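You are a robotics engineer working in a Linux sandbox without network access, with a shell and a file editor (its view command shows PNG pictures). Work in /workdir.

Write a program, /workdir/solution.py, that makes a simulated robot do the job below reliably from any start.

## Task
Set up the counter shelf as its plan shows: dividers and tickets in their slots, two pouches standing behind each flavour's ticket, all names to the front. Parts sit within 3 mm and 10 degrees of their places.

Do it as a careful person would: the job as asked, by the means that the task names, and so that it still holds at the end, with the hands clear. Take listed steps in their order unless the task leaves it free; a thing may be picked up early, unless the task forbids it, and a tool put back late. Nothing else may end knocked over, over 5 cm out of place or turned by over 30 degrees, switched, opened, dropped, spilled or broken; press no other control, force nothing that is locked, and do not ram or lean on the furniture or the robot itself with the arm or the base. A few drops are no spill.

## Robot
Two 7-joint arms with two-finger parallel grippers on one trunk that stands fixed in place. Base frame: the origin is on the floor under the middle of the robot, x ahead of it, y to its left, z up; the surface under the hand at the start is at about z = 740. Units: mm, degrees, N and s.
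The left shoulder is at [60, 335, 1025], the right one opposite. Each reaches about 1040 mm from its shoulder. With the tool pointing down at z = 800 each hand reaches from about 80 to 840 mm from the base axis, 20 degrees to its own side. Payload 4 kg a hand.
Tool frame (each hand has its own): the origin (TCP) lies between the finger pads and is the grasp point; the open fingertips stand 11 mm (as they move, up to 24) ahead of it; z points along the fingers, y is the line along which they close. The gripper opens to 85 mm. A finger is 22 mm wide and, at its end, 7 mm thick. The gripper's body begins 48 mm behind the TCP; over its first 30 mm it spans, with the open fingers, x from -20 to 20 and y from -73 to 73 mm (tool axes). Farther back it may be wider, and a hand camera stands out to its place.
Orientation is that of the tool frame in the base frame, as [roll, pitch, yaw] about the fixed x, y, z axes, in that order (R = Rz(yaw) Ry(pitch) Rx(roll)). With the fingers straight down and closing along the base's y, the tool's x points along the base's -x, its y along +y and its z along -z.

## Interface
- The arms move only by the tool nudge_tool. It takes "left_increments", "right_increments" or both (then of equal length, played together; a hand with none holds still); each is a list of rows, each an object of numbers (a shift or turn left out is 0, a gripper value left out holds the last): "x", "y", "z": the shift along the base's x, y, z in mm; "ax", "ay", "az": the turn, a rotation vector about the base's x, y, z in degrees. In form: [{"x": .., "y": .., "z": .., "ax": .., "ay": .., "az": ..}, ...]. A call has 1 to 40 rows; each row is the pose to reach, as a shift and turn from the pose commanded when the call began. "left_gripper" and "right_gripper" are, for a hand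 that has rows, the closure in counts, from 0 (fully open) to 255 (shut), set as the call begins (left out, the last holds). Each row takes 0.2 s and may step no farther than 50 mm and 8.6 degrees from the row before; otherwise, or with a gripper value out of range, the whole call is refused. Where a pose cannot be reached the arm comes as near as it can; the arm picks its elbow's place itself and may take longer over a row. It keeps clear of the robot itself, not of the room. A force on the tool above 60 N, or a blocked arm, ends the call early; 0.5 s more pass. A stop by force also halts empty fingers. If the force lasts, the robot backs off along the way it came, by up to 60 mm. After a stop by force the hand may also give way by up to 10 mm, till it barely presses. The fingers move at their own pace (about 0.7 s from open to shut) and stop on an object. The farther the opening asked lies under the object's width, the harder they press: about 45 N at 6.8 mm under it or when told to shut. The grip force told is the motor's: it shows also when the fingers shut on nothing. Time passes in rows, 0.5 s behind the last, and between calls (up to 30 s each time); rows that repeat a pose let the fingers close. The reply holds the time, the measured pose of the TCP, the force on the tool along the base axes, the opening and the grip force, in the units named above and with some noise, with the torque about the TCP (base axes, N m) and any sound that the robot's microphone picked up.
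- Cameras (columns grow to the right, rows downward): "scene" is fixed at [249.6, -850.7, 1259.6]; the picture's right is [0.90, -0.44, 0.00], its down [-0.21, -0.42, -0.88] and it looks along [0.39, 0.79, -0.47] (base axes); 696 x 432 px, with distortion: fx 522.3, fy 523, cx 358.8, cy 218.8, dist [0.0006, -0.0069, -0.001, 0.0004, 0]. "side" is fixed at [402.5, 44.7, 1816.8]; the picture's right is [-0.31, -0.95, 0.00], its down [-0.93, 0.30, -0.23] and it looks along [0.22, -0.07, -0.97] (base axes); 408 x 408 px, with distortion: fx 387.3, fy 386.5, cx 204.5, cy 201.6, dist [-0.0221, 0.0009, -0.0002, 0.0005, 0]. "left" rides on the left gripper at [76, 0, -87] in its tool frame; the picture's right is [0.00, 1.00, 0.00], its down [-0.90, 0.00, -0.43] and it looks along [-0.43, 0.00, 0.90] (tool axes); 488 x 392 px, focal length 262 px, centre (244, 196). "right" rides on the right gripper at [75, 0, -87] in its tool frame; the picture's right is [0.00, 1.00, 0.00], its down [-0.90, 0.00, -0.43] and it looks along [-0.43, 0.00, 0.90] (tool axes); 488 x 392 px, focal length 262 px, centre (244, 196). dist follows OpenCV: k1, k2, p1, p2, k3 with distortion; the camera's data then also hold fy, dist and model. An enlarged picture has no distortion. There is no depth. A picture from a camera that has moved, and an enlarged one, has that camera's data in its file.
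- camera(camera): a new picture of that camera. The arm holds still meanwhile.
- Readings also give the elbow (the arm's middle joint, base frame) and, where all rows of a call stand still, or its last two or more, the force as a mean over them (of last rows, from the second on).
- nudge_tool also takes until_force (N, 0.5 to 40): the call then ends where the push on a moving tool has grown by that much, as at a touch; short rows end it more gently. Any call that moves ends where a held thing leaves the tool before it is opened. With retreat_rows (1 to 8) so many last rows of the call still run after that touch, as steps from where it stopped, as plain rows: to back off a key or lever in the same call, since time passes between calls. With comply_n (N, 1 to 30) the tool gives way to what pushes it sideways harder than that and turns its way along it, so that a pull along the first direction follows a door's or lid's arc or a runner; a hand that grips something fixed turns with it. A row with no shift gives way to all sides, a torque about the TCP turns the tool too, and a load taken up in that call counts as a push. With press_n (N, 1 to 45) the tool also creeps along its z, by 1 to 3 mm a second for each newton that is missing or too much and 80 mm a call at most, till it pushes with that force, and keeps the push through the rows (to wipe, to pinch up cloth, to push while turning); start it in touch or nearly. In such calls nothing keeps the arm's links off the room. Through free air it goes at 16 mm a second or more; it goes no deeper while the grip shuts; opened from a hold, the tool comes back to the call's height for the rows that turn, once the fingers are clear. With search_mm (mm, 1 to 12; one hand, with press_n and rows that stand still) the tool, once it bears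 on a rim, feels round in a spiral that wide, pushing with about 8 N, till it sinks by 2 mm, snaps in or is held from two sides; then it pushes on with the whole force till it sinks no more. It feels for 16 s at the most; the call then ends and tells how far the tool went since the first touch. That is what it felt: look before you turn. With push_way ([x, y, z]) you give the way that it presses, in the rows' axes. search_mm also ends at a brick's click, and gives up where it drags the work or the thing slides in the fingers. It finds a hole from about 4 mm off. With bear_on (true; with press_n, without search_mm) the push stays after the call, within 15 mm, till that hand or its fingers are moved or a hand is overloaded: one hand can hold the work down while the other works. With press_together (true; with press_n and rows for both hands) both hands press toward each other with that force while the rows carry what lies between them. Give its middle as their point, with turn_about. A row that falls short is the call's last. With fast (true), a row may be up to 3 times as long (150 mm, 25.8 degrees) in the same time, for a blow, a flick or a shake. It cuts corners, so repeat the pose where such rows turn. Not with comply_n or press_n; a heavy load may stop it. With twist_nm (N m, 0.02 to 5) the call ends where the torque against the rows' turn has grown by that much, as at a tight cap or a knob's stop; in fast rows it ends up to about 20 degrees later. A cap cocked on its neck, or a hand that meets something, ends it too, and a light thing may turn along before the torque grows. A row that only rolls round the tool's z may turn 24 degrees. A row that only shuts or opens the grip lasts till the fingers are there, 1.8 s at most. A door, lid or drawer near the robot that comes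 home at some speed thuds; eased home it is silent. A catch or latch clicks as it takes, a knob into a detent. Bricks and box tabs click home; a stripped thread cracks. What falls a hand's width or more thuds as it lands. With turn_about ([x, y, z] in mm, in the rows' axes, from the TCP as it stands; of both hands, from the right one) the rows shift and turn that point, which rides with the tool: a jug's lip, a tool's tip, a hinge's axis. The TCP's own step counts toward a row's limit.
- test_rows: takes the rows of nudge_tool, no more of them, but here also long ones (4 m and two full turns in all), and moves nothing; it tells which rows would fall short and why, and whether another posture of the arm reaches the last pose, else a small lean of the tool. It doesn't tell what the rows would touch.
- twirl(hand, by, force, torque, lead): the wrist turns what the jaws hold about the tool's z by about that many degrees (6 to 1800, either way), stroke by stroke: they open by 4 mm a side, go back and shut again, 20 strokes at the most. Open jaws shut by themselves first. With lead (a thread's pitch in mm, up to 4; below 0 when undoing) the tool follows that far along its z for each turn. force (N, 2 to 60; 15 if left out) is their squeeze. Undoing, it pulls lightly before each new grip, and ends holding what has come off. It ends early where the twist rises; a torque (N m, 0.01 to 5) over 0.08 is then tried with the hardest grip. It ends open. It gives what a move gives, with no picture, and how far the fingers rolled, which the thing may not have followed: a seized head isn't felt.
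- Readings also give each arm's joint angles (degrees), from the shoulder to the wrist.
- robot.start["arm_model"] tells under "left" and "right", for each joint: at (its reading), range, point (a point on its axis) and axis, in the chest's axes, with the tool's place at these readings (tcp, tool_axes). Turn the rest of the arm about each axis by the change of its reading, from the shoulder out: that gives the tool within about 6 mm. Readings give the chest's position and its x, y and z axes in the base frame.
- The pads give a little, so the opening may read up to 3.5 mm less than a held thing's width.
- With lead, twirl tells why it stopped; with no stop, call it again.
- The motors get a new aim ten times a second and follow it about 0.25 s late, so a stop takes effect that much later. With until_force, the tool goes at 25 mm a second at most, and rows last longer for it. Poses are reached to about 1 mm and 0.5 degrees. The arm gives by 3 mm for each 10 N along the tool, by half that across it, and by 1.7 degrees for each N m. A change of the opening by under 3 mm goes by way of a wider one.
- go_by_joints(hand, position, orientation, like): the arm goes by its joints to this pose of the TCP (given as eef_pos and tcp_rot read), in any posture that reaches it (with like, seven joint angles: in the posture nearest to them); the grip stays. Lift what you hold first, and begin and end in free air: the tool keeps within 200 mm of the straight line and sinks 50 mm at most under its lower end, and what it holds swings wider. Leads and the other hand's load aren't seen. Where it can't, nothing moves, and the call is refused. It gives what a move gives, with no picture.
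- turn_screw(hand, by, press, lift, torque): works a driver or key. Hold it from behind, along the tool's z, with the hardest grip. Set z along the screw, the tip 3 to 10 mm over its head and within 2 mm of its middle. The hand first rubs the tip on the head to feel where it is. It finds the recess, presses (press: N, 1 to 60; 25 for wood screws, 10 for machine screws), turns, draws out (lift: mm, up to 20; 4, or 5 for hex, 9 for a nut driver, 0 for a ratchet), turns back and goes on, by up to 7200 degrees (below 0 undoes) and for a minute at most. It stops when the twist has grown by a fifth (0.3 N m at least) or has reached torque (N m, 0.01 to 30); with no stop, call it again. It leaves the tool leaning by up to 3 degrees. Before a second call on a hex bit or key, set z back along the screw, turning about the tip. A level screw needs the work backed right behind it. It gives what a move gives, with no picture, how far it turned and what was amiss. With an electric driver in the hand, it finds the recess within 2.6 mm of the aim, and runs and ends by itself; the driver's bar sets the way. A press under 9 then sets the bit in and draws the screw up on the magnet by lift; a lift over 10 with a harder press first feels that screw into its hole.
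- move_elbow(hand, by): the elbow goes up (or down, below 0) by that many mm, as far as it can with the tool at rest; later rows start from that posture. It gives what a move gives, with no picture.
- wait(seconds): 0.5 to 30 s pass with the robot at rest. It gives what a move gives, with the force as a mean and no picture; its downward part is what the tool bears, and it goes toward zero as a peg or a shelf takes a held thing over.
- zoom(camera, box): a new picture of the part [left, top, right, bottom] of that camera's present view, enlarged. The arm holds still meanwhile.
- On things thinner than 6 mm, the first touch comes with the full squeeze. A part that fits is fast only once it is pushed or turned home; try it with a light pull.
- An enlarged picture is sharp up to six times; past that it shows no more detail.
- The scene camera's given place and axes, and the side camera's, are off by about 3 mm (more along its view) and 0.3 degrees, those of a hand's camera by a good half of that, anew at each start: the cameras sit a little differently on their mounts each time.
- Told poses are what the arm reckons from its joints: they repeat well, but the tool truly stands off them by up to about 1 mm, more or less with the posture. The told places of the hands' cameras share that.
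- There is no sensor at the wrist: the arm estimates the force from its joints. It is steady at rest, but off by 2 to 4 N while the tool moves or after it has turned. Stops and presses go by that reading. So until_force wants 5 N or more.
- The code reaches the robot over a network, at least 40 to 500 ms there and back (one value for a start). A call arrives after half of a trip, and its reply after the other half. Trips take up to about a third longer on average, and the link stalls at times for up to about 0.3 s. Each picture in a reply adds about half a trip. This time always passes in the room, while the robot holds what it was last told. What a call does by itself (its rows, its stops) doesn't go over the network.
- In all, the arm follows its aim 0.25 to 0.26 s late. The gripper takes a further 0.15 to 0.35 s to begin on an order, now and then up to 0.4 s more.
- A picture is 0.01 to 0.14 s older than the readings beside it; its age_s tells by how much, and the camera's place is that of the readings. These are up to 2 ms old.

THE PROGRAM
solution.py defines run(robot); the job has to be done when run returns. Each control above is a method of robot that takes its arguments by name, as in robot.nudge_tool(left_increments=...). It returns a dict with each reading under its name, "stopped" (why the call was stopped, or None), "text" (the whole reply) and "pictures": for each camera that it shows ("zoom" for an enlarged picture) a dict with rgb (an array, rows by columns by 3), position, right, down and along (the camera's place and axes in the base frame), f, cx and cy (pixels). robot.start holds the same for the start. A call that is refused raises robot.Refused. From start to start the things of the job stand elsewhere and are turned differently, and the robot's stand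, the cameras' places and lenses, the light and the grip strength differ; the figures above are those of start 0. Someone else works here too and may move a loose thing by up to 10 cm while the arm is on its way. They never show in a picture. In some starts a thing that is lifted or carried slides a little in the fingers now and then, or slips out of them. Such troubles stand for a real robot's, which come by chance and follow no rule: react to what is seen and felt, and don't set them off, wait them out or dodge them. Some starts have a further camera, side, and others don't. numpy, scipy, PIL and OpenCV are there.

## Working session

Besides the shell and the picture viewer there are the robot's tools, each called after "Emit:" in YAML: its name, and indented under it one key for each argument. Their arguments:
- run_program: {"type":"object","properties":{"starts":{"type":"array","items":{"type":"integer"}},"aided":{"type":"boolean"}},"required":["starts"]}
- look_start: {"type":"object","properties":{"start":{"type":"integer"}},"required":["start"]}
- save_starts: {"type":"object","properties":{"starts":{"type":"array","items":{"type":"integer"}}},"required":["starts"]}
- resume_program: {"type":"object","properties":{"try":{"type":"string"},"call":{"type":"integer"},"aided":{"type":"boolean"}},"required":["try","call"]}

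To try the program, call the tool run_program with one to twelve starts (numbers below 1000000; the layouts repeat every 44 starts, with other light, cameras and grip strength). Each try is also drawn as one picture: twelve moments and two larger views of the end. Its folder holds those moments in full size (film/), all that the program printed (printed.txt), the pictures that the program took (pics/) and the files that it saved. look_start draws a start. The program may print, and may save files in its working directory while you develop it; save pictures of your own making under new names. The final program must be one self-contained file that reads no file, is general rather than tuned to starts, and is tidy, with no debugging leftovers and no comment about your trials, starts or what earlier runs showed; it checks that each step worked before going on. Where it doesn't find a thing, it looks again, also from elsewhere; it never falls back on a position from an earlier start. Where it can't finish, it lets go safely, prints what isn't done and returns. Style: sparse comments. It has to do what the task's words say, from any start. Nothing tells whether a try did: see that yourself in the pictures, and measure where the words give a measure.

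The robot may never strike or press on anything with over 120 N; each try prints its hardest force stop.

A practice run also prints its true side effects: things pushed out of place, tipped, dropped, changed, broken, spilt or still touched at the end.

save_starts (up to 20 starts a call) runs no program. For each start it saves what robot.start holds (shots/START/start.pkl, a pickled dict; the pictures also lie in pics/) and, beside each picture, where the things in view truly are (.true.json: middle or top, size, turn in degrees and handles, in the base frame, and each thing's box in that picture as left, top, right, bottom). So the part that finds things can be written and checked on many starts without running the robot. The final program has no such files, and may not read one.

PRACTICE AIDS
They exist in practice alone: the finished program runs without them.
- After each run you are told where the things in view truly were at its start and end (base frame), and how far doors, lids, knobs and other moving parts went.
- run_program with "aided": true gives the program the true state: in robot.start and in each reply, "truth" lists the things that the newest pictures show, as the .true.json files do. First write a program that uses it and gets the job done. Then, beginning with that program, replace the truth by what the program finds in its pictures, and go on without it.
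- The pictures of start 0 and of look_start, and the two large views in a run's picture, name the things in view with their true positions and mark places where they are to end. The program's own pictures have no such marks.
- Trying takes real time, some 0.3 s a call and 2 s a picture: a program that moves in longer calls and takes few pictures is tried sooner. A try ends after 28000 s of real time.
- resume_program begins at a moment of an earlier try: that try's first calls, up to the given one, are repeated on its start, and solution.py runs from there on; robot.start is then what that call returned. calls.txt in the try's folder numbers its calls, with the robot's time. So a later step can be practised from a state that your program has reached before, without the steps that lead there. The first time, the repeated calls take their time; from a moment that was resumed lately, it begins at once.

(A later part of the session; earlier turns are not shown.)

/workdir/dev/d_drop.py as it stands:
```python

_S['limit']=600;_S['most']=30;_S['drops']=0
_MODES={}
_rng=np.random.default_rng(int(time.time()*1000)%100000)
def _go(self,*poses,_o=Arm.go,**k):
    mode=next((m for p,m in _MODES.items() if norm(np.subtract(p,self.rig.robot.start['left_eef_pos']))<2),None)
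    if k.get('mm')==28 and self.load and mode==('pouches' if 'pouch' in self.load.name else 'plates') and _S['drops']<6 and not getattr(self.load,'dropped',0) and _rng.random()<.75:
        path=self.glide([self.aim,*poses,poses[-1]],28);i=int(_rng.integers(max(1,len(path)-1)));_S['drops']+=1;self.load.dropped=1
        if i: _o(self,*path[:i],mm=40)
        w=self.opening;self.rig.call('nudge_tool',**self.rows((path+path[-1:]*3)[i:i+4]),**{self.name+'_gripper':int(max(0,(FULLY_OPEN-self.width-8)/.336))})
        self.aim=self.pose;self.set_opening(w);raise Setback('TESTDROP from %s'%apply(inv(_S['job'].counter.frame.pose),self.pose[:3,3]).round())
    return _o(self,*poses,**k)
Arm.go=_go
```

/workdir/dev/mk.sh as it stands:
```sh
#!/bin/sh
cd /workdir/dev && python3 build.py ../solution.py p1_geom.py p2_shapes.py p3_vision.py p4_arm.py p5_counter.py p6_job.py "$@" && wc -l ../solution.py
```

```bash
cd /workdir/dev; grep -vE "FINAL|^  FIND|^   |^  PLAN|^  FRAME|^  LOAD" ../runs/018_start16/log.txt | cut -c1-130; grep -m1 -A12 "w0 " ../runs/018_start16/log.txt | cut -c1-230
```

```text
SURVEY 4-42 t1759 cpu 119 frame moved 1.1 missing [divider]
 NOPLAN gathiya pouch False None 0.1s
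CARRY gathiya pouch r w0 [-24 94 -25] to [54 6 45] up [-10 -96 25] $-5.6
 AT 42 [53.4 25.9 44.3] up [-10 -95 29] ERR [0.4 -0.1 -1.7] y178 t75/73 e0.86 c0.56 a0.58 o0.4
 AT 44 [50.2 19.5 43.1] up [-24 -94 26] ERR [0.2 0.5 -0.9] y167 t76/75 e0.89 c0.62 a0.57 o0.4
 CONFIRM 50+12 tray [319.7 -61.3 5] e0.93 c0.68 a0.25 o0.0
 CONFIRM 50+12 gathiya pouch [50.2 19 43.5] up [-23 -95 23] ERR [0.2 0 -0.5] y167 t76/77 e0.86 c0.64 a2.85 o0.4
 CONFIRM 50+12 aloo pouch [-381.2 -119.9 15.8] up [0 -99 -14] ERR [0.8 -0.9 0.8] y-86 t98/98 e0.85 c0.64 a0.14 o0.1
 CONFIRM 50+12 pudina pouch [365.8 -114.9 13.7] up [0 -99 -14] ERR [1.8 2.1 -1.3] y-91 t97/98 e0.63 c0.30 a0.20 o0.1
SURVEY 48-86 t1910 cpu 52 frame moved 0.3 missing [divider]
CARRY gathiya pouch r w66 [0 64 -77] to [83 -342 52] $9.2
 AT 86 [50.1 18.8 44.1] up [-23 -94 24] ERR [0.1 -0.2 0.1] y167 t76/76 e0.88 c0.60 a0.68 o0.3
 AT 94 [82.8 -342.4 52.2] ERR [1.8 0.6 0.2] y30 t0/0 e0.79 c0.49 a0.64 o0.1
CARRY divider r w3 [17 0 -98] to [0 9 32] $2.6
 AT 98 [-35.6 -151.3 26] ERR [-0.6 -0.3 0] y-90 t0/0 e0.91 c0.83 a0.32 o0.0
 AT 106 [-0.1 9 32] ERR [-0.1 0 0] y-90 t0/0 e0.87 c0.28 a0.23 o0.0
 FIND 112+24 divider [91.5 8.9 32.5] up [0 10 100] ERR [0.5 -0.1 0.5] y-90 t6/6 e0.81 c-0.28 a2.72 o0.1
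SURVEY 110-136 t2062 cpu 20 frame moved 0.1 missing []
ABORT
VERDICT worst 373.0 6 bad: gathiya pouch
real 753 cpu 230 robot 2062 pics 136 carries 4 prints 0 surveys 3
CARRY gathiya pouch r w0 [-24 94 -25] to [54 6 45] up [-10 -96 25] $-5.6
    1762.2 r n {right_gripper: 254} [487.8 -368 1140.9] q [-27 5 6 96 -41 75 -22] E 94 -353 F [-1 -2 0] w 0.0 32.7
    1767.3 r g [746.4 -109.2 919.9] q [20 50 -2 57 11 56 64] E 363 -226 F [-1 -2 -1] w 0.0 32.9
    1768.5 r n [745.6 -110.4 878.3] q [20 51 -1 61 10 49 64] E 370 -222 F [-1 -2 -2] w 0.0 33.1
 AT 42 [53.4 25.9 44.3] up [-10 -95 29] ERR [0.4 -0.1 -1.7] y178 t75/73 e0.86 c0.56 a0.58 o0.4
    1772.1 r n [764.5 -108 831.4] q [21 58 1 56 11 49 63] E 394 -205 F [-2 -4 -2] w 0.0 32.9
    1775.0 r n {until_force: 6} [764.6 -108.4 818.2] q [21 59 1 56 11 48 63] E 397 -203 F [1 2 2] w 0.0 32.8 row 11: FORCE
    1777.2 r n {press_n: 7} [746.6 -107.7 814.8] q [22 56 1 63 12 44 61] E 386 -201 F [4 2 5] w 0.0 33.2
    1779.1 r n [724 -105.4 866.2] q [23 50 1 65 12 48 61] E 360 -208 F [1 2 1] w 0.0 33.2
 AT 44 [50.2 19.5 43.1] up [-24 -94 26] ERR [0.2 0.5 -0.9] y167 t76/75 e0.89 c0.62 a0.57 o0.4
    1782.3 r n [724 -105.9 919.8] q [23 47 0 61 12 55 62] E 347 -216 F [0 1 2] w 0.0 33.1
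    1787.3 r g [487.9 -367.6 1141.3] q [-26 5 7 96 -41 75 -22] E 94 -352 F [2 2 2] w 0.0 32.7
    1789.1 r n {right_gripper: 0} [488 -367.5 1140.6] q [-26 6 7 96 -41 75 -22] E 95 -353 F [2 1 1] w 85.2 0.1
```

```bash
cd /workdir/dev && sed -i "s/_S\['drops'\]<6/_S['drops']<4/" mkdrop.py && python3 mkdrop.py 5000 plates:18,23 pouches:19,24 && ./mk.sh d_log.py d_drop.py; cat lg.sh odd.py
```

```text
2048 ../solution.py
#!/bin/sh
# compact log view: lg.sh run [most indent]
grep -Ev "^ {$((${2:-1}+1)),}" /workdir/runs/$1/log.txt | cut -c1-170
# non-routine lines of logs
import sys,re
for n in sys.argv[1:]:
    L=[l.rstrip() for l in open(f'/workdir/runs/{n}/log.txt') if not l.startswith('  ') and not (l.startswith(' CONFIRM') and 'LOST' not in l)];print('==',n);keep=set()
    for i,l in enumerate(L):
        if not l.startswith(('CARRY',' AT','real')) and i:
            keep.add(i)
            if l.startswith('PRINT'):
                k=i-1
                while L[k].startswith(' AT'): keep.add(k);k-=1
                if L[k].startswith('CARRY'): keep.add(k)
    prev=None
    for i in sorted(keep):
        l=re.sub(r' [0-9.]+s$','',L[i]);l=re.sub(r' cpu \d+| a0\.\d+| missing \[\]','',l).replace('frame moved','fm')
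        if l!=prev and not (l.startswith(' NOPLAN') and 'True' in l): print(l[:150])
        prev=l if 'True' not in l else prev
```

Emit:
run_program:
  starts: [10,18,19,22,23,24,25,26]
  aided: true

```text
start 10: the program ran to its end; ended at 1461 s after 749 calls; force stops 0; side effects: none; picture: runs/019_start10/film.png
truly, at the start (base frame, mm): counter shelf frame middle [748.0, -20.0, 777.0], turned -90.0 degrees; row divider middle [596.0, 16.0, 766.0], turned -90.0 degrees; row divider middle [596.0, -20.0, 766.0], turned -90.0 degrees; row divider middle [596.0, -56.0, 766.0], turned -90.0 degrees; aloo sev ticket middle [572.0, -135.0, 766.0], turned -90.0 degrees; small aloo sev pouch middle [629.0, 362.0, 755.0], turned -86.0 degrees; small aloo sev pouch middle [739.0, -413.0, 796.0], turned -83.0 degrees; ratlami sev ticket middle [572.0, 95.0, 766.0], turned -90.0 degrees; small ratlami sev pouch middle [624.0, -310.0, 755.0], turned 84.0 degrees; small ratlami sev pouch middle [748.0, 254.0, 797.0], turned -100.0 degrees; gathiya ticket middle [620.0, -135.0, 766.0], turned -90.0 degrees; small gathiya pouch middle [629.0, 251.0, 754.0], turned 87.0 degrees; small gathiya pouch middle [742.0, -311.0, 796.0], turned 81.0 degrees; pudina mix ticket middle [620.0, 95.0, 766.0], turned -90.0 degrees; small pudina mix pouch middle [622.0, -407.0, 755.0], turned -88.0 degrees; small pudina mix pouch middle [765.0, 349.0, 796.0], turned 117.0 degrees
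truly, at the end (base frame, mm): counter shelf frame middle [748.0, -20.0, 777.0], turned -90.0 degrees; row divider middle [758.0, -110.0, 772.0], turned -90.0 degrees; row divider middle [758.0, 70.0, 772.0], turned -90.0 degrees; row divider middle [758.0, -20.0, 772.0], turned -90.0 degrees; aloo sev ticket middle [692.0, 115.0, 772.0], turned -90.0 degrees; small aloo sev pouch middle [728.0, 116.0, 806.0], turned -90.0 degrees; small aloo sev pouch middle [776.0, 116.0, 806.0], turned -89.0 degrees; ratlami sev ticket middle [693.0, 25.0, 772.0], turned -90.0 degrees; small ratlami sev pouch middle [727.0, 25.0, 807.0], turned -84.0 degrees; small ratlami sev pouch middle [776.0, 25.0, 807.0], turned -91.0 degrees; gathiya ticket middle [692.0, -65.0, 772.0], turned -90.0 degrees; small gathiya pouch middle [728.0, -64.0, 806.0], turned -90.0 degrees; small gathiya pouch middle [776.0, -65.0, 806.0], turned -90.0 degrees; pudina mix ticket middle [692.0, -156.0, 772.0], turned -90.0 degrees; small pudina mix pouch middle [728.0, -156.0, 806.0], turned -94.0 degrees; small pudina mix pouch middle [775.0, -154.0, 806.0], turned -91.0 degrees
VERDICT worst 1.4 OK

start 18: the program ran to its end; ended at 3048 s after 1498 calls; force stops 0; side effects: none; picture: runs/019_start18/film.png
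truly, at the start (base frame, mm): counter shelf frame middle [748.0, -70.0, 777.0], turned -90.0 degrees; row divider middle [592.0, -50.0, 766.0], turned -89.0 degrees; row divider middle [593.0, -86.0, 766.0], turned -89.0 degrees; row divider middle [594.0, -122.0, 766.0], turned -89.0 degrees; aloo sev ticket middle [572.0, -201.0, 766.0], turned -89.0 degrees; small aloo sev pouch middle [629.0, 312.0, 755.0], turned -86.0 degrees; small aloo sev pouch middle [770.0, -459.0, 796.0], turned 149.0 degrees; ratlami sev ticket middle [566.0, 29.0, 766.0], turned -89.0 degrees; small ratlami sev pouch middle [620.0, -364.0, 755.0], turned 92.0 degrees; small ratlami sev pouch middle [748.0, 204.0, 797.0], turned -100.0 degrees; gathiya ticket middle [620.0, -200.0, 766.0], turned -89.0 degrees; small gathiya pouch middle [629.0, 201.0, 754.0], turned 87.0 degrees; small gathiya pouch middle [737.0, -350.0, 796.0], turned 89.0 degrees; pudina mix ticket middle [614.0, 30.0, 766.0], turned -89.0 degrees; small pudina mix pouch middle [631.0, -461.0, 755.0], turned -80.0 degrees; small pudina mix pouch middle [750.0, 326.0, 796.0], turned -98.0 degrees
truly, at the end (base frame, mm): counter shelf frame middle [748.0, -70.0, 777.0], turned -90.0 degrees; row divider middle [758.0, -70.0, 772.0], turned -90.0 degrees; row divider middle [758.0, 20.0, 772.0], turned -90.0 degrees; row divider middle [758.0, -160.0, 772.0], turned -90.0 degrees; aloo sev ticket middle [693.0, 66.0, 772.0], turned -90.0 degrees; small aloo sev pouch middle [729.0, 65.0, 806.0], turned -90.0 degrees; small aloo sev pouch middle [776.0, 65.0, 806.0], turned -92.0 degrees; ratlami sev ticket middle [693.0, -24.0, 772.0], turned -90.0 degrees; small ratlami sev pouch middle [728.0, -27.0, 807.0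], turned -93.0 degrees; small ratlami sev pouch middle [776.0, -26.0, 807.0], turned -89.0 degrees; gathiya ticket middle [693.0, -115.0, 772.0], turned -90.0 degrees; small gathiya pouch middle [729.0, -116.0, 806.0], turned -92.0 degrees; small gathiya pouch middle [776.0, -114.0, 806.0], turned -90.0 degrees; pudina mix ticket middle [693.0, -205.0, 772.0], turned -90.0 degrees; small pudina mix pouch middle [727.0, -205.0, 806.0], turned -95.0 degrees; small pudina mix pouch middle [775.0, -204.0, 806.0], turned -88.0 degrees
VERDICT worst 2.1 OK

start 19: the program ran to its end; ended at 2049 s after 1159 calls; force stops 0; side effects: none; picture: runs/019_start19/film.png
truly, at the start (base frame, mm): counter shelf frame middle [648.0, 80.0, 777.0], turned -90.0 degrees; row divider middle [496.0, 116.0, 766.0], turned -90.0 degrees; row divider middle [496.0, 80.0, 766.0], turned -90.0 degrees; row divider middle [496.0, 44.0, 766.0], turned -90.0 degrees; aloo sev ticket middle [472.0, -35.0, 766.0], turned -90.0 degrees; small aloo sev pouch middle [529.0, 462.0, 755.0], turned -86.0 degrees; small aloo sev pouch middle [643.0, -314.0, 796.0], turned -84.0 degrees; ratlami sev ticket middle [472.0, 195.0, 766.0], turned -90.0 degrees; small ratlami sev pouch middle [529.0, -211.0, 755.0], turned 84.0 degrees; small ratlami sev pouch middle [648.0, 354.0, 797.0], turned -100.0 degrees; gathiya ticket middle [520.0, -35.0, 766.0], turned -90.0 degrees; small gathiya pouch middle [529.0, 351.0, 754.0], turned 87.0 degrees; small gathiya pouch middle [646.0, -213.0, 796.0], turned 80.0 degrees; pudina mix ticket middle [520.0, 195.0, 766.0], turned -90.0 degrees; small pudina mix pouch middle [526.0, -308.0, 755.0], turned -88.0 degrees; small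 pudina mix pouch middle [647.0, 457.0, 796.0], turned 96.0 degrees
truly, at the end (base frame, mm): counter shelf frame middle [648.0, 80.0, 777.0], turned -90.0 degrees; row divider middle [658.0, -10.0, 772.0], turned -90.0 degrees; row divider middle [658.0, 80.0, 772.0], turned -90.0 degrees; row divider middle [658.0, 170.0, 772.0], turned -90.0 degrees; aloo sev ticket middle [592.0, 215.0, 772.0], turned -90.0 degrees; small aloo sev pouch middle [628.0, 215.0, 806.0], turned -91.0 degrees; small aloo sev pouch middle [677.0, 215.0, 806.0], turned -90.0 degrees; ratlami sev ticket middle [592.0, 125.0, 772.0], turned -89.0 degrees; small ratlami sev pouch middle [629.0, 124.0, 807.0], turned -92.0 degrees; small ratlami sev pouch middle [676.0, 124.0, 807.0], turned -92.0 degrees; gathiya ticket middle [592.0, 35.0, 772.0], turned -90.0 degrees; small gathiya pouch middle [628.0, 36.0, 806.0], turned -90.0 degrees; small gathiya pouch middle [676.0, 35.0, 806.0], turned -90.0 degrees; pudina mix ticket middle [592.0, -56.0, 772.0], turned -90.0 degrees; small pudina mix pouch middle [627.0, -54.0, 806.0], turned -90.0 degrees; small pudina mix pouch middle [675.0, -55.0, 806.0], turned -88.0 degrees
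VERDICT worst 1.6 OK

start 22: the program ran to its end; ended at 1550 s after 793 calls; force stops 0; side effects: none; picture: runs/019_start22/film.png
truly, at the start (base frame, mm): counter shelf frame middle [696.0, -25.0, 777.0], turned -90.0 degrees; row divider middle [546.0, 16.0, 766.0], turned -90.0 degrees; row divider middle [546.0, -20.0, 766.0], turned -90.0 degrees; row divider middle [546.0, -56.0, 766.0], turned -90.0 degrees; aloo sev ticket middle [522.0, -135.0, 766.0], turned -90.0 degrees; small aloo sev pouch middle [579.0, 362.0, 755.0], turned -86.0 degrees; small aloo sev pouch middle [714.0, -414.0, 796.0], turned -143.0 degrees; ratlami sev ticket middle [522.0, 95.0, 766.0], turned -90.0 degrees; small ratlami sev pouch middle [592.0, -295.0, 755.0], turned 80.0 degrees; small ratlami sev pouch middle [698.0, 254.0, 797.0], turned -100.0 degrees; gathiya ticket middle [570.0, -135.0, 766.0], turned -90.0 degrees; small gathiya pouch middle [579.0, 251.0, 754.0], turned 87.0 degrees; small gathiya pouch middle [709.0, -304.0, 796.0], turned 77.0 degrees; pudina mix ticket middle [570.0, 95.0, 766.0], turned -90.0 degrees; small pudina mix pouch middle [584.0, -392.0, 755.0], turned -92.0 degrees; small pudina mix pouch middle [697.0, 357.0, 796.0], turned 96.0 degrees
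truly, at the end (base frame, mm): counter shelf frame middle [696.0, -25.0, 777.0], turned -90.0 degrees; row divider middle [705.0, -24.0, 772.0], turned -90.0 degrees; row divider middle [705.0, -114.0, 772.0], turned -90.0 degrees; row divider middle [705.0, 65.0, 772.0], turned -90.0 degrees; aloo sev ticket middle [640.0, 111.0, 772.0], turned -90.0 degrees; small aloo sev pouch middle [676.0, 111.0, 806.0], turned -91.0 degrees; small aloo sev pouch middle [723.0, 112.0, 806.0], turned -87.0 degrees; ratlami sev ticket middle [640.0, 21.0, 772.0], turned -90.0 degrees; small ratlami sev pouch middle [675.0, 21.0, 807.0], turned -90.0 degrees; small ratlami sev pouch middle [724.0, 20.0, 807.0], turned -91.0 degrees; gathiya ticket middle [640.0, -69.0, 772.0], turned -91.0 degrees; small gathiya pouch middle [676.0, -69.0, 806.0], turned -90.0 degrees; small gathiya pouch middle [724.0, -69.0, 806.0], turned -90.0 degrees; pudina mix ticket middle [640.0, -159.0, 772.0], turned -90.0 degrees; small pudina mix pouch middle [674.0, -160.0, 806.0], turned -93.0 degrees; small pudina mix pouch middle [722.0, -159.0, 806.0], turned -93.0 degrees
VERDICT worst 2.2 OK

start 23: the program ran to its end; ended at 3323 s after 1587 calls; force stops 0; side effects: none; picture: runs/019_start23/film.png
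truly, at the start (base frame, mm): counter shelf frame middle [698.0, -20.0, 777.0], turned -90.0 degrees; row divider middle [546.0, 16.0, 766.0], turned -90.0 degrees; row divider middle [546.0, -20.0, 766.0], turned -90.0 degrees; row divider middle [546.0, -56.0, 766.0], turned -90.0 degrees; aloo sev ticket middle [522.0, -135.0, 766.0], turned -90.0 degrees; small aloo sev pouch middle [579.0, 362.0, 755.0], turned -86.0 degrees; small aloo sev pouch middle [703.0, -415.0, 796.0], turned -85.0 degrees; ratlami sev ticket middle [522.0, 95.0, 766.0], turned -90.0 degrees; small ratlami sev pouch middle [590.0, -310.0, 755.0], turned 83.0 degrees; small ratlami sev pouch middle [698.0, 254.0, 797.0], turned -100.0 degrees; gathiya ticket middle [570.0, -135.0, 766.0], turned -90.0 degrees; small gathiya pouch middle [579.0, 251.0, 754.0], turned 87.0 degrees; small gathiya pouch middle [707.0, -313.0, 796.0], turned 79.0 degrees; pudina mix ticket middle [570.0, 95.0, 766.0], turned -90.0 degrees; small pudina mix pouch middle [585.0, -407.0, 755.0], turned -89.0 degrees; small pudina mix pouch middle [713.0, 355.0, 796.0], turned 150.0 degrees
truly, at the end (base frame, mm): counter shelf frame middle [698.0, -20.0, 777.0], turned -90.0 degrees; row divider middle [707.0, 70.0, 772.0], turned -90.0 degrees; row divider middle [708.0, -20.0, 772.0], turned -90.0 degrees; row divider middle [708.0, -110.0, 772.0], turned 90.0 degrees; aloo sev ticket middle [642.0, 116.0, 772.0], turned -90.0 degrees; small aloo sev pouch middle [678.0, 115.0, 806.0], turned -91.0 degrees; small aloo sev pouch middle [725.0, 115.0, 806.0], turned -90.0 degrees; ratlami sev ticket middle [642.0, 25.0, 772.0], turned -90.0 degrees; small ratlami sev pouch middle [678.0, 24.0, 807.0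], turned -92.0 degrees; small ratlami sev pouch middle [725.0, 24.0, 807.0], turned -91.0 degrees; gathiya ticket middle [643.0, -65.0, 772.0], turned -90.0 degrees; small gathiya pouch middle [677.0, -65.0, 806.0], turned -90.0 degrees; small gathiya pouch middle [726.0, -64.0, 806.0], turned -89.0 degrees; pudina mix ticket middle [643.0, -156.0, 772.0], turned -90.0 degrees; small pudina mix pouch middle [725.0, -155.0, 806.0], turned -92.0 degrees; small pudina mix pouch middle [349.0, -185.0, 751.0], turned -31.0 degrees
VERDICT worst 47.0 1 bad: pudina mix pouch

start 24: the program ran to its end; ended at 3255 s after 1609 calls; force stops 0; side effects: none; picture: runs/019_start24/film.png
truly, at the start (base frame, mm): counter shelf frame middle [648.0, -70.0, 777.0], turned -90.0 degrees; row divider middle [494.0, -48.0, 766.0], turned -89.0 degrees; row divider middle [495.0, -84.0, 766.0], turned -89.0 degrees; row divider middle [496.0, -120.0, 766.0], turned -89.0 degrees; aloo sev ticket middle [474.0, -199.0, 766.0], turned -89.0 degrees; small aloo sev pouch middle [529.0, 312.0, 755.0], turned -86.0 degrees; small aloo sev pouch middle [635.0, -462.0, 796.0], turned -86.0 degrees; ratlami sev ticket middle [468.0, 31.0, 766.0], turned -89.0 degrees; small ratlami sev pouch middle [524.0, -354.0, 755.0], turned 81.0 degrees; small ratlami sev pouch middle [648.0, 204.0, 797.0], turned -100.0 degrees; gathiya ticket middle [522.0, -198.0, 766.0], turned -89.0 degrees; small gathiya pouch middle [529.0, 201.0, 754.0], turned 87.0 degrees; small gathiya pouch middle [641.0, -360.0, 796.0], turned 78.0 degrees; pudina mix ticket middle [516.0, 32.0, 766.0], turned -89.0 degrees; small pudina mix pouch middle [517.0, -451.0, 755.0], turned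 -91.0 degrees; small pudina mix pouch middle [647.0, 307.0, 796.0], turned 96.0 degrees
truly, at the end (base frame, mm): counter shelf frame middle [648.0, -70.0, 777.0], turned -90.0 degrees; row divider middle [658.0, 19.0, 772.0], turned -90.0 degrees; row divider middle [658.0, -70.0, 772.0], turned -90.0 degrees; row divider middle [658.0, -160.0, 772.0], turned -90.0 degrees; aloo sev ticket middle [592.0, 66.0, 772.0], turned -90.0 degrees; small aloo sev pouch middle [628.0, 65.0, 806.0], turned -90.0 degrees; small aloo sev pouch middle [676.0, 64.0, 806.0], turned -91.0 degrees; ratlami sev ticket middle [592.0, -26.0, 772.0], turned -89.0 degrees; small ratlami sev pouch middle [676.0, -26.0, 807.0], turned -92.0 degrees; small ratlami sev pouch middle [628.0, -27.0, 807.0], turned -92.0 degrees; gathiya ticket middle [593.0, -116.0, 772.0], turned -90.0 degrees; small gathiya pouch middle [628.0, -115.0, 806.0], turned -90.0 degrees; small gathiya pouch middle [677.0, -116.0, 806.0], turned -90.0 degrees; pudina mix ticket middle [592.0, -205.0, 772.0], turned -90.0 degrees; small pudina mix pouch middle [628.0, -205.0, 806.0], turned -88.0 degrees; small pudina mix pouch middle [675.0, -204.0, 806.0], turned -90.0 degrees
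VERDICT worst 2.1 OK

start 25: the program ran to its end; ended at 1388 s after 725 calls; force stops 0; side effects: none; picture: runs/019_start25/film.png
truly, at the start (base frame, mm): counter shelf frame middle [698.0, -20.0, 777.0], turned -90.0 degrees; row divider middle [539.0, 4.0, 766.0], turned -93.0 degrees; row divider middle [537.0, -32.0, 766.0], turned -93.0 degrees; row divider middle [535.0, -68.0, 766.0], turned -93.0 degrees; aloo sev ticket middle [508.0, -145.0, 766.0], turned -93.0 degrees; small aloo sev pouch middle [579.0, 361.0, 755.0], turned -86.0 degrees; small aloo sev pouch middle [708.0, -393.0, 796.0], turned -74.0 degrees; ratlami sev ticket middle [519.0, 84.0, 766.0], turned -93.0 degrees; small ratlami sev pouch middle [578.0, -310.0, 755.0], turned 93.0 degrees; small ratlami sev pouch middle [698.0, 254.0, 797.0], turned -100.0 degrees; gathiya ticket middle [556.0, -148.0, 766.0], turned -93.0 degrees; small gathiya pouch middle [579.0, 251.0, 754.0], turned 87.0 degrees; small gathiya pouch middle [694.0, -293.0, 796.0], turned 90.0 degrees; pudina mix ticket middle [567.0, 82.0, 766.0], turned -93.0 degrees; small pudina mix pouch middle [590.0, -406.0, 755.0], turned -79.0 degrees; small pudina mix pouch middle [698.0, 356.0, 796.0], turned 96.0 degrees
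truly, at the end (base frame, mm): counter shelf frame middle [698.0, -20.0, 777.0], turned -90.0 degrees; row divider middle [707.0, -20.0, 772.0], turned -90.0 degrees; row divider middle [707.0, -110.0, 772.0], turned -90.0 degrees; row divider middle [708.0, 71.0, 772.0], turned -90.0 degrees; aloo sev ticket middle [643.0, 116.0, 772.0], turned -90.0 degrees; small aloo sev pouch middle [678.0, 116.0, 806.0], turned -89.0 degrees; small aloo sev pouch middle [726.0, 116.0, 806.0], turned -90.0 degrees; ratlami sev ticket middle [642.0, 26.0, 772.0], turned -90.0 degrees; small ratlami sev pouch middle [678.0, 25.0, 807.0], turned -90.0 degrees; small ratlami sev pouch middle [725.0, 24.0, 807.0], turned -90.0 degrees; gathiya ticket middle [642.0, -64.0, 772.0], turned -90.0 degrees; small gathiya pouch middle [678.0, -64.0, 806.0], turned -91.0 degrees; small gathiya pouch middle [725.0, -64.0, 806.0], turned -92.0 degrees; pudina mix ticket middle [642.0, -155.0, 772.0], turned -90.0 degrees; small pudina mix pouch middle [678.0, -154.0, 806.0], turned -91.0 degrees; small pudina mix pouch middle [724.0, -155.0, 806.0], turned -91.0 degrees
VERDICT worst 2.0 OK

start 26: the program ran to its end; ended at 1407 s after 739 calls; force stops 0; side effects: none; picture: runs/019_start26/film.png
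truly, at the start (base frame, mm): counter shelf frame middle [698.0, 30.0, 777.0], turned -90.0 degrees; row divider middle [535.0, 58.0, 766.0], turned -92.0 degrees; row divider middle [533.0, 22.0, 766.0], turned -92.0 degrees; row divider middle [532.0, -14.0, 766.0], turned -92.0 degrees; aloo sev ticket middle [506.0, -93.0, 766.0], turned -92.0 degrees; small aloo sev pouch middle [579.0, 412.0, 755.0], turned -86.0 degrees; small aloo sev pouch middle [662.0, -347.0, 796.0], turned -106.0 degrees; ratlami sev ticket middle [513.0, 137.0, 766.0], turned -92.0 degrees; small ratlami sev pouch middle [560.0, -245.0, 755.0], turned 85.0 degrees; small ratlami sev pouch middle [698.0, 304.0, 797.0], turned -100.0 degrees; gathiya ticket middle [554.0, -94.0, 766.0], turned -92.0 degrees; small gathiya pouch middle [579.0, 301.0, 754.0], turned 87.0 degrees; small gathiya pouch middle [677.0, -244.0, 796.0], turned 82.0 degrees; pudina mix ticket middle [561.0, 136.0, 766.0], turned -92.0 degrees; small pudina mix pouch middle [559.0, -343.0, 755.0], turned -87.0 degrees; small pudina mix pouch middle [697.0, 407.0, 796.0], turned 96.0 degrees
truly, at the end (base frame, mm): counter shelf frame middle [698.0, 30.0, 777.0], turned -90.0 degrees; row divider middle [708.0, -60.0, 772.0], turned -90.0 degrees; row divider middle [708.0, 30.0, 772.0], turned -90.0 degrees; row divider middle [708.0, 120.0, 772.0], turned -90.0 degrees; aloo sev ticket middle [642.0, 165.0, 772.0], turned -90.0 degrees; small aloo sev pouch middle [678.0, 165.0, 806.0], turned -92.0 degrees; small aloo sev pouch middle [726.0, 165.0, 806.0], turned -92.0 degrees; ratlami sev ticket middle [643.0, 75.0, 772.0], turned -90.0 degrees; small ratlami sev pouch middle [677.0, 74.0, 807.0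], turned -90.0 degrees; small ratlami sev pouch middle [725.0, 74.0, 807.0], turned -92.0 degrees; gathiya ticket middle [643.0, -15.0, 772.0], turned -90.0 degrees; small gathiya pouch middle [678.0, -15.0, 806.0], turned -91.0 degrees; small gathiya pouch middle [726.0, -14.0, 806.0], turned -91.0 degrees; pudina mix ticket middle [642.0, -106.0, 772.0], turned -90.0 degrees; small pudina mix pouch middle [678.0, -105.0, 806.0], turned -89.0 degrees; small pudina mix pouch middle [726.0, -105.0, 806.0], turned -90.0 degrees
VERDICT worst 1.6 OK
```

```bash
cd /workdir/dev; cp -r /workdir/dev /workdir/dev_old7; tail -qn1 ../runs/019_start*/log.txt; python3 odd.py 019_start{10,22,25,26,23}
```

```text
real 2439 cpu 379 robot 1460 pics 320 carries 23 prints 0 surveys 2
real 4783 cpu 879 robot 3046 pics 714 carries 35 prints 9 surveys 10
real 3372 cpu 573 robot 2048 pics 544 carries 32 prints 8 surveys 10
real 2547 cpu 390 robot 1549 pics 348 carries 22 prints 1 surveys 3
real 5057 cpu 926 robot 3315 pics 784 carries 43 prints 11 surveys 18
real 5055 cpu 1098 robot 3254 pics 814 carries 34 prints 8 surveys 14
real 2289 cpu 360 robot 1387 pics 308 carries 22 prints 0 surveys 2
real 2356 cpu 375 robot 1406 pics 316 carries 22 prints 0 surveys 2
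== 019_start10
SURVEY 306-320 t1460 fm 0.7
VERDICT worst 1.4 OK
== 019_start22
CARRY pudina ticket r w3 [0 0 -100] to [135 -56 32] $0.7
 AT 102 [-120.3 -125.9 26] ERR [0.7 0.1 0] y-90 t0/0 e0.83 c0.37 o0.0
PRINT the pudina ticket doesnt go in
SURVEY 140-154 t633 fm 0.5
SURVEY 334-348 t1549 fm 0.3
VERDICT worst 2.2 OK
== 019_start25
SURVEY 294-308 t1387 fm 0.8
VERDICT worst 2.0 OK
== 019_start26
SURVEY 302-316 t1406 fm 0.6
VERDICT worst 1.6 OK
== 019_start23
CARRY divider l w3 [17 0 -98] to [-90 9 32] $0.7
 AT 30 [35.9 -152.2 26] ERR [-0.1 -0.2 0] y-90 t0/0 e0.94 c0.86 o0.0
PRINT TESTDROP from [-28 -75 160]
 FIND 36+24 divider [17.3 -142.1 26] ERR [0.3 -0.1 0] y-87 t0/0 e0.94 c0.58 a2.60 o0.2
SURVEY 34-60 t241 fm 0.1
SURVEY 78-92 t386 fm 0.2
CARRY divider r w3 [17 0 -98] to [0 9 32] $0.9
 AT 92 [-0.4 -152.3 26] ERR [-0.4 -0.3 0] y-90 t0/0 e0.93 c0.20 o0.0
PRINT TESTDROP from [0 -23 160]
 FIND 98+24 divider [0.4 -88.7 36.4] up [-22 1 -97] ERR [0.4 0.3 -0.6] y-91 t13/167 e0.94 c0.69 a4.53 o0.6
SURVEY 96-122 t497 fm 0.1
 CONFIRM 138+2 gathiya ticket LOST [119 -145 26] y-91 t14 e0.12 c-1.00 o0.2
 FIND 142+24 gathiya ticket [118.9 -145.2 25.1] up [0 25 97] ERR [-0.1 -0.2 -0.9] y-91 t14/14 e0.95 c0.76 a1.13 o0.7
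SURVEY 140-166 t677 fm 0.2
 CONFIRM 170+2 aloo ticket LOST [120 -207 26] y-94 t0 e0.07 c-0.83 o0.2
 FIND 174+24 aloo ticket [121 -207.6 26] ERR [1 -0.6 0] y-94 t0/0 e0.90 c0.48 a1.04 o0.0
SURVEY 172-198 t807 fm 0.4
 CONFIRM 202+2 aloo ticket LOST [122 -236 26] y-98 t0 e0.26 c-0.78 o0.2
 CONFIRM 202+2 gathiya ticket LOST [128 -191 26] y-98 t14 e0.12 c-1.00 o0.1
 CONFIRM 202+2 pudina ticket LOST [-100 -155 26] y-98 t0 e0.40 c-0.13 o0.1
 CONFIRM 206+12 rack LOST e0.16 c0.13 a1.27 o0.0
 FIND 206+24 rack [11.1 -196.9 8] e0.66 c0.61 a2.97 o0.0
 FIND 206+24 aloo ticket [122.9 -236.4 26] ERR [0.9 -0.4 0] y-98 t0/0 e0.90 c0.54 o0.0
 FIND 206+24 pudina ticket [-100.1 -154.7 26] ERR [-0.1 0.3 0] y-98 t0/0 e0.81 c0.41 a1.32 o0.0
 FIND 206+24 gathiya ticket [128.2 -191.2 24.8] up [-1 26 -97] ERR [0.2 -0.2 -1.2] y-98 t14/165 e0.92 c0.81 a1.09 o0.6
SURVEY 204-230 t928 fm 0.4
SURVEY 236-250 t1031 fm 0.2
CARRY aloo ticket l w3 [0 0 -100] to [-135 -56 32] $0.7
 AT 290 [122.3 -238.5 26] ERR [-0.7 -0.5 0] y-98 t0/0 e0.92 c0.93 o0.0
PRINT TESTDROP from [-7 -147 121]
 FIND 296+24 aloo ticket [64.7 -188.8 33.3] up [-28 1 96] ERR [-0.3 0.2 -0.7] y-95 t17/16 e0.91 c0.65 a1.23 o0.2
SURVEY 294-320 t1329 fm 0.3
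CARRY aloo ticket l w3 [17 0 -98] to [-135 -56 32] $0.8
 AT 320 [66.3 -189.4 26] ERR [1.3 -0.4 -8] y-95 t17/0 e0.76 c0.39 o0.8
PRINT the aloo ticket needs another grasp
SURVEY 324-338 t1407 fm 0.3
CARRY ratlami ticket l w3 [0 0 -100] to [-45 -56 32] $0.7
 AT 350 [-105.2 -204.5 26] ERR [-0.2 -0.5 0] y-99 t0/0 e0.94 c0.97 o0.0
PRINT left hand: row 6: the held thing left the tool
 FIND 356+24 ratlami ticket [-105.5 -204.6 26] ERR [-0.5 0.4 0] y-99 t0/0 e0.92 c0.64 a1.05 o0.0
SURVEY 354-380 t1573 fm 0.6
CARRY ratlami ticket l w3 [0 0 -100] to [-45 -56 32] $0.7
 AT 380 [-105.5 -204.5 26] ERR [-0.5 0.5 0] y-99 t0/0 e0.96 c0.95 o0.0
PRINT TESTDROP from [-45 -56 122]
 FIND 386+24 ratlami ticket [-57.8 -88.4 1.5] up [0 -100 0] ERR [-0.8 -0.4 0.5] y-98 t90/90 e0.92 c0.67 a4.87 o0.1
SURVEY 384-410 t1697 fm 0.5
CARRY ratlami ticket r w60 [0 74 -67] to [-45 -56 32] $6.1
 AT 422 [164.6 -349 -0.1] up [0 -100 0] ERR [-0.4 0 -1.1] y-130 t90/90 e0.98 c0.75 o0.2
PRINT the ratlami ticket needs another grasp
SURVEY 426-440 t1817 fm 0.2
CARRY gathiya ticket l w3 [-64 0 77] to [129 -189 38] up [100 0 0] $10.9
 AT 440 [129.5 -192.7 25.5] up [0 24 97] ERR [0.5 0.3 -0.5] y-98 t14/14 e0.95 c0.91 o0.1
PRINT the gathiya ticket needs another grasp
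SURVEY 444-458 t1869 fm 0.1
SURVEY 488-502 t2049 fm 0.3
CARRY ratlami ticket r w60 [0 74 -67] to [-45 -56 32] $7.7
 AT 502 [153.4 -332.8 1.5] up [0 -100 0] ERR [0.4 1.2 0.5] y-130 t90/90 e0.80 c0.67 o0.1
PRINT no hold on the ratlami ticket
 FIND 508+24 ratlami ticket [152.3 -337.9 1.5] up [0 -100 0] ERR [0.3 0.1 0.5] y-134 t90/90 e0.87 c0.53 a1.37 o0.2
SURVEY 506-532 t2155 fm 0.2
CARRY pudina pouch r w68 [0 17 -98] to [135 28 66] $0.9
 AT 616 [-86.9 -348.2 52.3] ERR [-0.9 -0.2 0.3] y-126 t0/0 e0.62 c0.14 o0.1
PRINT right hand: row 16: the held thing left the tool
 FIND 622+24 pudina pouch [35.3 -368.4 9.7] up [0 -99 -14] ERR [-1.7 0.6 -1.3] y91 t97/98 e0.66 c0.19 o0.1
SURVEY 620-646 t2661 fm 0.3
CARRY aloo pouch l w68 [0 9 -100] to [-135 -20 66] $0.7
 AT 682 [166.8 -350.1 52.2] ERR [-1.2 -1.1 0.2] y128 t0/0 e0.64 c0.64 o0.1
PRINT left hand: row 6: the held thing left the tool
 FIND 688+24 aloo pouch [169.6 -348.7 52.2] ERR [-1.4 -0.7 0.2] y112 t0/0 e0.67 c0.31 o0.1
SURVEY 686-712 t2968 fm 0.3
REFUSED go_by_joints it found no way there; nothing moved
ABORT
VERDICT worst 47.0 1 bad: pudina pouch
```

```bash
cd /workdir/dev && sed -n '/^SURVEY 96/,/^SURVEY 204/p' ../runs/019_start23/log.txt | grep -vE "^  (PLAN|FRAME)|CONFIRM|FIND" | sed -E 's/ q \[[^]]*\] E [-0-9]+ [-0-9]+//; s/until_force/uf/; s/ anchor.*//' | cut -c1-140
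```

```text
SURVEY 96-122 t497 cpu 28 frame moved 0.1 missing []
CARRY divider l w3 [-17 0 98] to [0 9 32] up [0 0 -100] $3.8
    517.5 l n {left_gripper: 194} [455.6 278.7 1151.6] F [0 0 -2] w 20.8 0.0
    521.2 l g [576.9 -21 919.7] F [1 0 -2] w 20.8 0.0
    522.6 l n [576.1 -21.9 856] F [0 0 -2] w 20.8 0.1
 AT 122 [-0.3 -88.4 35.6] up [-22 3 -97] ERR [-0.3 0.6 -1.4] y-91 t13/167 e0.99 c0.70 a0.36 o0.6
    526.1 l n [587.2 -23.2 832.8] F [2 0 -2] w 20.8 0.0
    528.4 l n {uf: 12} [601.1 -21.3 800.7] F [-2 0 1] w 20.8 0.2
    530.0 l n {left_gripper: 255} [601 -21.3 800.6] F [-3 0 1] w 2.8 29.2
    531.9 l n {uf: 15} [600.6 -21.8 825] F [2 -1 -1] w 2.8 28.9
    534.4 l n [703.7 -20.6 900.1] F [1 0 0] w 2.8 28.5
  LOAD 124 [-0.1 8.7 132.4] up [0 0 -100] ERR [-0.1 -0.3 0.4] y-90 t0/180 change [-0.1 0.2 0.3 0 0 0]
    537.4 l n [700.9 -20.4 864.8] F [1 -2 0] w 2.8 28.4
    540.0 l n {uf: 10} [700.9 -20.8 820.1] F [0 0 0] w 2.8 28.8
  LOAD 126 [0.5 5.5 52.3] up [0 0 -100] ERR [-0.5 -0.5 0.3] y-90 t1/180 change [-0.1 0.1 0.2 0 0 0]
    542.5 l n [704.4 -20.4 818.8] F [0 0 0] w 2.8 29.2
    545.0 l n {uf: 10} [704.8 -20.5 800] F [-1 2 4] w 2.8 29.1
  LOAD 128 [0.3 10.2 32.5] up [-1 0 -100] ERR [0.3 0.2 0.5] y-90 t0/179 change [0 0 0.2 0 0 0]
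    547.7 l n {left_gripper: 194} [704.2 -20.1 796.9] F [-1 1 1] w 20.1 0.0
    549.7 l n [694 -20.8 855.9] F [-1 0 0] w 20.1 0.1
 AT 130 [0.1 9 32] ERR [0.1 -1 0] y-90 t0/0 e0.87 c0.24 a0.32 o0.0
    553.1 l n [694.1 -20.3 919.7] F [-1 0 0] w 20.1 0.2
    556.8 l g [455.1 278.4 1152.3] F [-2 2 0] w 20.1 0.0
    558.9 l n {left_gripper: 0} [454.7 278.2 1152.4] F [-2 1 0] w 85.2 0.1
 NOPLAN divider True None 0.3s
CARRY divider r w0 [-1 92 39] to [22 -183 16] up [1 -92 -39] $-0.7
    574.3 r n {right_gripper: 254} [446.7 -310.9 1149.3] F [-2 0 0] w 0.0 21.2
    577.5 r g [555.8 -42.8 919.3] F [0 -1 0] w 0.0 21.3
    579.2 r n [556.6 -43.4 842.1] F [-1 -2 0] w 0.0 20.8
 AT 134 [21.6 -142.4 16.1] up [0 -91 -41] ERR [-0.4 -0.4 0.1] y-90 t68/114 e0.98 c0.76 a0.69 o0.2
    583.0 r n [558.1 -42.8 793.9] F [-2 0 2] w 0.0 21.0
    585.6 r n {uf: 6} [559 -41.8 782.9] F [0 0 1] w 0.0 22.1 row 10: FORCE
    589.2 r n {press_n: 7} [521.9 -41.6 780.7] F [5 0 6] w 0.0 21.4
    591.3 r n [519.7 -41.5 835] F [1 0 -3] w 0.0 20.8
 AT 136 [25.2 -164.2 16.9] up [-1 -94 -35] ERR [-0.8 -0.2 0.9] y-91 t67/110 e0.90 c0.71 a0.78 o0.2
    594.6 r n [518.6 -42 920.1] F [2 -1 -2] w 0.0 21.8
    597.9 r g [446.1 -311.3 1149.6] F [0 1 -2] w 0.0 21.8
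    599.9 r n {right_gripper: 0} [446.3 -311 1149.5] F [0 1 -2] w 85.2 0.0
    610.2 l g [637.5 103.4 923.6] F [-1 0 0] w 85.2 0.1
    613.2 r g [646 -142.3 927.9] F [-1 0 -1] w 85.2 0.1
    620.4 l g [475.6 120 1008.8] F [-2 3 1] w 85.2 0.0
    623.2 r g [475.2 -163.2 1010.2] F [1 1 -2] w 85.2 0.1
    642.6 l g [443.4 407.8 1078.6] F [0 0 0] w 85.2 0.0
    648.5 r g [419.1 -305.6 1169.1] F [0 2 -2] w 85.2 0.1
    657.8 l g [426 270.6 1173.9] F [0 2 0] w 85.2 0.1
    664.6 r g [436.7 -433.3 1078.1] F [2 0 -2] w 85.2 0.0
    668.7 l g [455.6 278 1152.1] F [-2 2 -1] w 85.2 0.0
    677.4 r g [446.8 -311 1149.8] F [0 0 -1] w 85.2 0.0
SURVEY 140-166 t677 cpu 29 frame moved 0.2 missing []
 NOPLAN divider True None 0.3s
CARRY divider l w0 [-1 92 40] to [26 -205 16] up [1 -92 -40] $-1.9
    705.0 l n {left_gripper: 254} [455.5 278.2 1152.1] F [-1 1 0] w 0.0 26.9
    708.4 l g [534.5 -47.2 919.9] F [0 2 -1] w 0.0 27.4
    710.0 l n [534.1 -47.3 841.1] F [-1 0 0] w 0.0 27.4
 AT 166 [25.9 -164.2 15.4] up [0 -92 -39] ERR [-0.1 -0.2 -0.6] y-91 t67/113 e0.96 c0.73 a0.64 o0.2
    713.8 l n [535.6 -46.9 793.5] F [1 0 0] w 0.0 27.7
    716.0 l n {uf: 6} [536.3 -47.8 786.9] F [-1 2 2] w 0.0 27.6 row 7: FORCE
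    719.6 l n {press_n: 7} [499.4 -46.4 784.8] F [1 4 5] w 0.0 27.6
    721.7 l n [496.2 -47 840.6] F [-2 3 -1] w 0.0 27.5
 AT 168 [29.2 -180 15.5] up [0 -92 -39] ERR [0.2 0 -0.5] y-94 t68/113 e0.98 c0.72 a0.66 o0.2
    725.0 l n [496.2 -46.9 916.9] F [-2 1 0] w 0.0 27.8
    728.4 l g [455.1 278.5 1152.4] F [-3 2 0] w 0.0 27.3
    730.2 l n {left_gripper: 0} [455.1 278.3 1152.2] F [-3 3 0] w 85.2 0.0
    740.6 l g [637.7 102.9 924.1] F [-2 2 0] w 85.2 0.0
    743.7 r g [646.3 -142.9 927.6] F [1 0 -1] w 85.2 0.0
    750.6 l g [475.1 119.5 1009.5] F [-3 1 0] w 85.2 0.0
    753.4 r g [475.2 -162.7 1009.5] F [2 2 -2] w 85.2 0.1
    772.8 l g [442.7 407.1 1078.4] F [0 1 0] w 85.2 0.0
    778.6 r g [419.3 -305.6 1168.8] F [0 2 0] w 85.2 0.1
    787.9 l g [425.7 271.1 1173.6] F [-4 1 0] w 85.2 0.1
    794.6 r g [436.5 -433.4 1077.7] F [2 2 -2] w 85.2 0.0
    798.8 l g [454.9 278.8 1152.1] F [-2 1 1] w 85.2 0.1
    807.4 r g [446.4 -311.1 1149.7] F [1 0 -2] w 85.2 0.1
SURVEY 172-198 t807 cpu 19 frame moved 0.4 missing []
 NOPLAN divider True None 0.3s
CARRY divider r w0 [0 92 39] to [29 -220 15] up [0 -92 -39] $-1.6
    824.9 r n {right_gripper: 254} [446.6 -311 1149.4] F [0 0 -1] w 0.0 24.6
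    829.1 r g [518.8 -49.8 919.7] F [2 0 0] w 0.0 24.6
    830.8 r n [519.1 -50.7 841.2] F [1 0 0] w 0.0 25.0
 AT 198 [27.6 -180.1 16.3] up [1 -91 -41] ERR [-1.4 -0.1 0.3] y-94 t68/114 e0.97 c0.76 a0.81 o0.2
    834.2 r n [520 -49.4 794.7] F [2 0 0] w 0.0 24.7
    836.5 r n {uf: 6} [520.4 -49 785.5] F [0 0 1] w 0.0 25.1 row 8: FORCE
    840.2 r n {press_n: 7} [483 -48.4 783.9] F [3 0 6] w 0.0 24.5
    842.3 r n [479.7 -48.2 839.2] F [-1 -1 -1] w 0.0 24.9
 AT 200 [31.4 -204.7 16.3] up [1 -90 -44] ERR [-1.6 0.3 0.3] y-98 t67/116 e0.98 c0.69 a0.86 o0.2
    845.2 r n [479 -47.9 915.9] F [2 0 -1] w 0.0 24.6
    849.2 r g [446 -310.8 1149.7] F [-2 1 -1] w 0.0 25.0
    851.3 r n {right_gripper: 0} [446.3 -311.2 1149.6] F [-2 1 -1] w 85.2 0.1
    862.2 l g [637.6 102.6 924.2] F [-1 2 0] w 85.2 0.0
    865.2 r g [646.2 -142.6 927.6] F [-2 -1 -1] w 85.2 0.1
    872.2 l g [475.6 118.9 1008.6] F [-4 3 0] w 85.2 0.0
    875.1 r g [475.4 -163.1 1010] F [0 2 -1] w 85.2 0.3
    893.8 l g [442.9 407.3 1078.3] F [-2 2 -1] w 85.2 0.1
    899.7 r g [418.9 -305.1 1168.8] F [-1 2 -1] w 85.2 0.0
    908.9 l g [426 270.6 1174] F [-2 2 0] w 85.2 0.1
    915.7 r g [436.3 -433.3 1077.7] F [-1 0 0] w 85.2 0.0
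    919.7 l g [455.4 278 1151.5] F [-2 1 -1] w 85.2 0.1
    928.4 r g [446 -311.1 1149.5] F [-2 0 0] w 85.2 0.0
SURVEY 204-230 t928 cpu 44 frame moved 0.4 missing []
```

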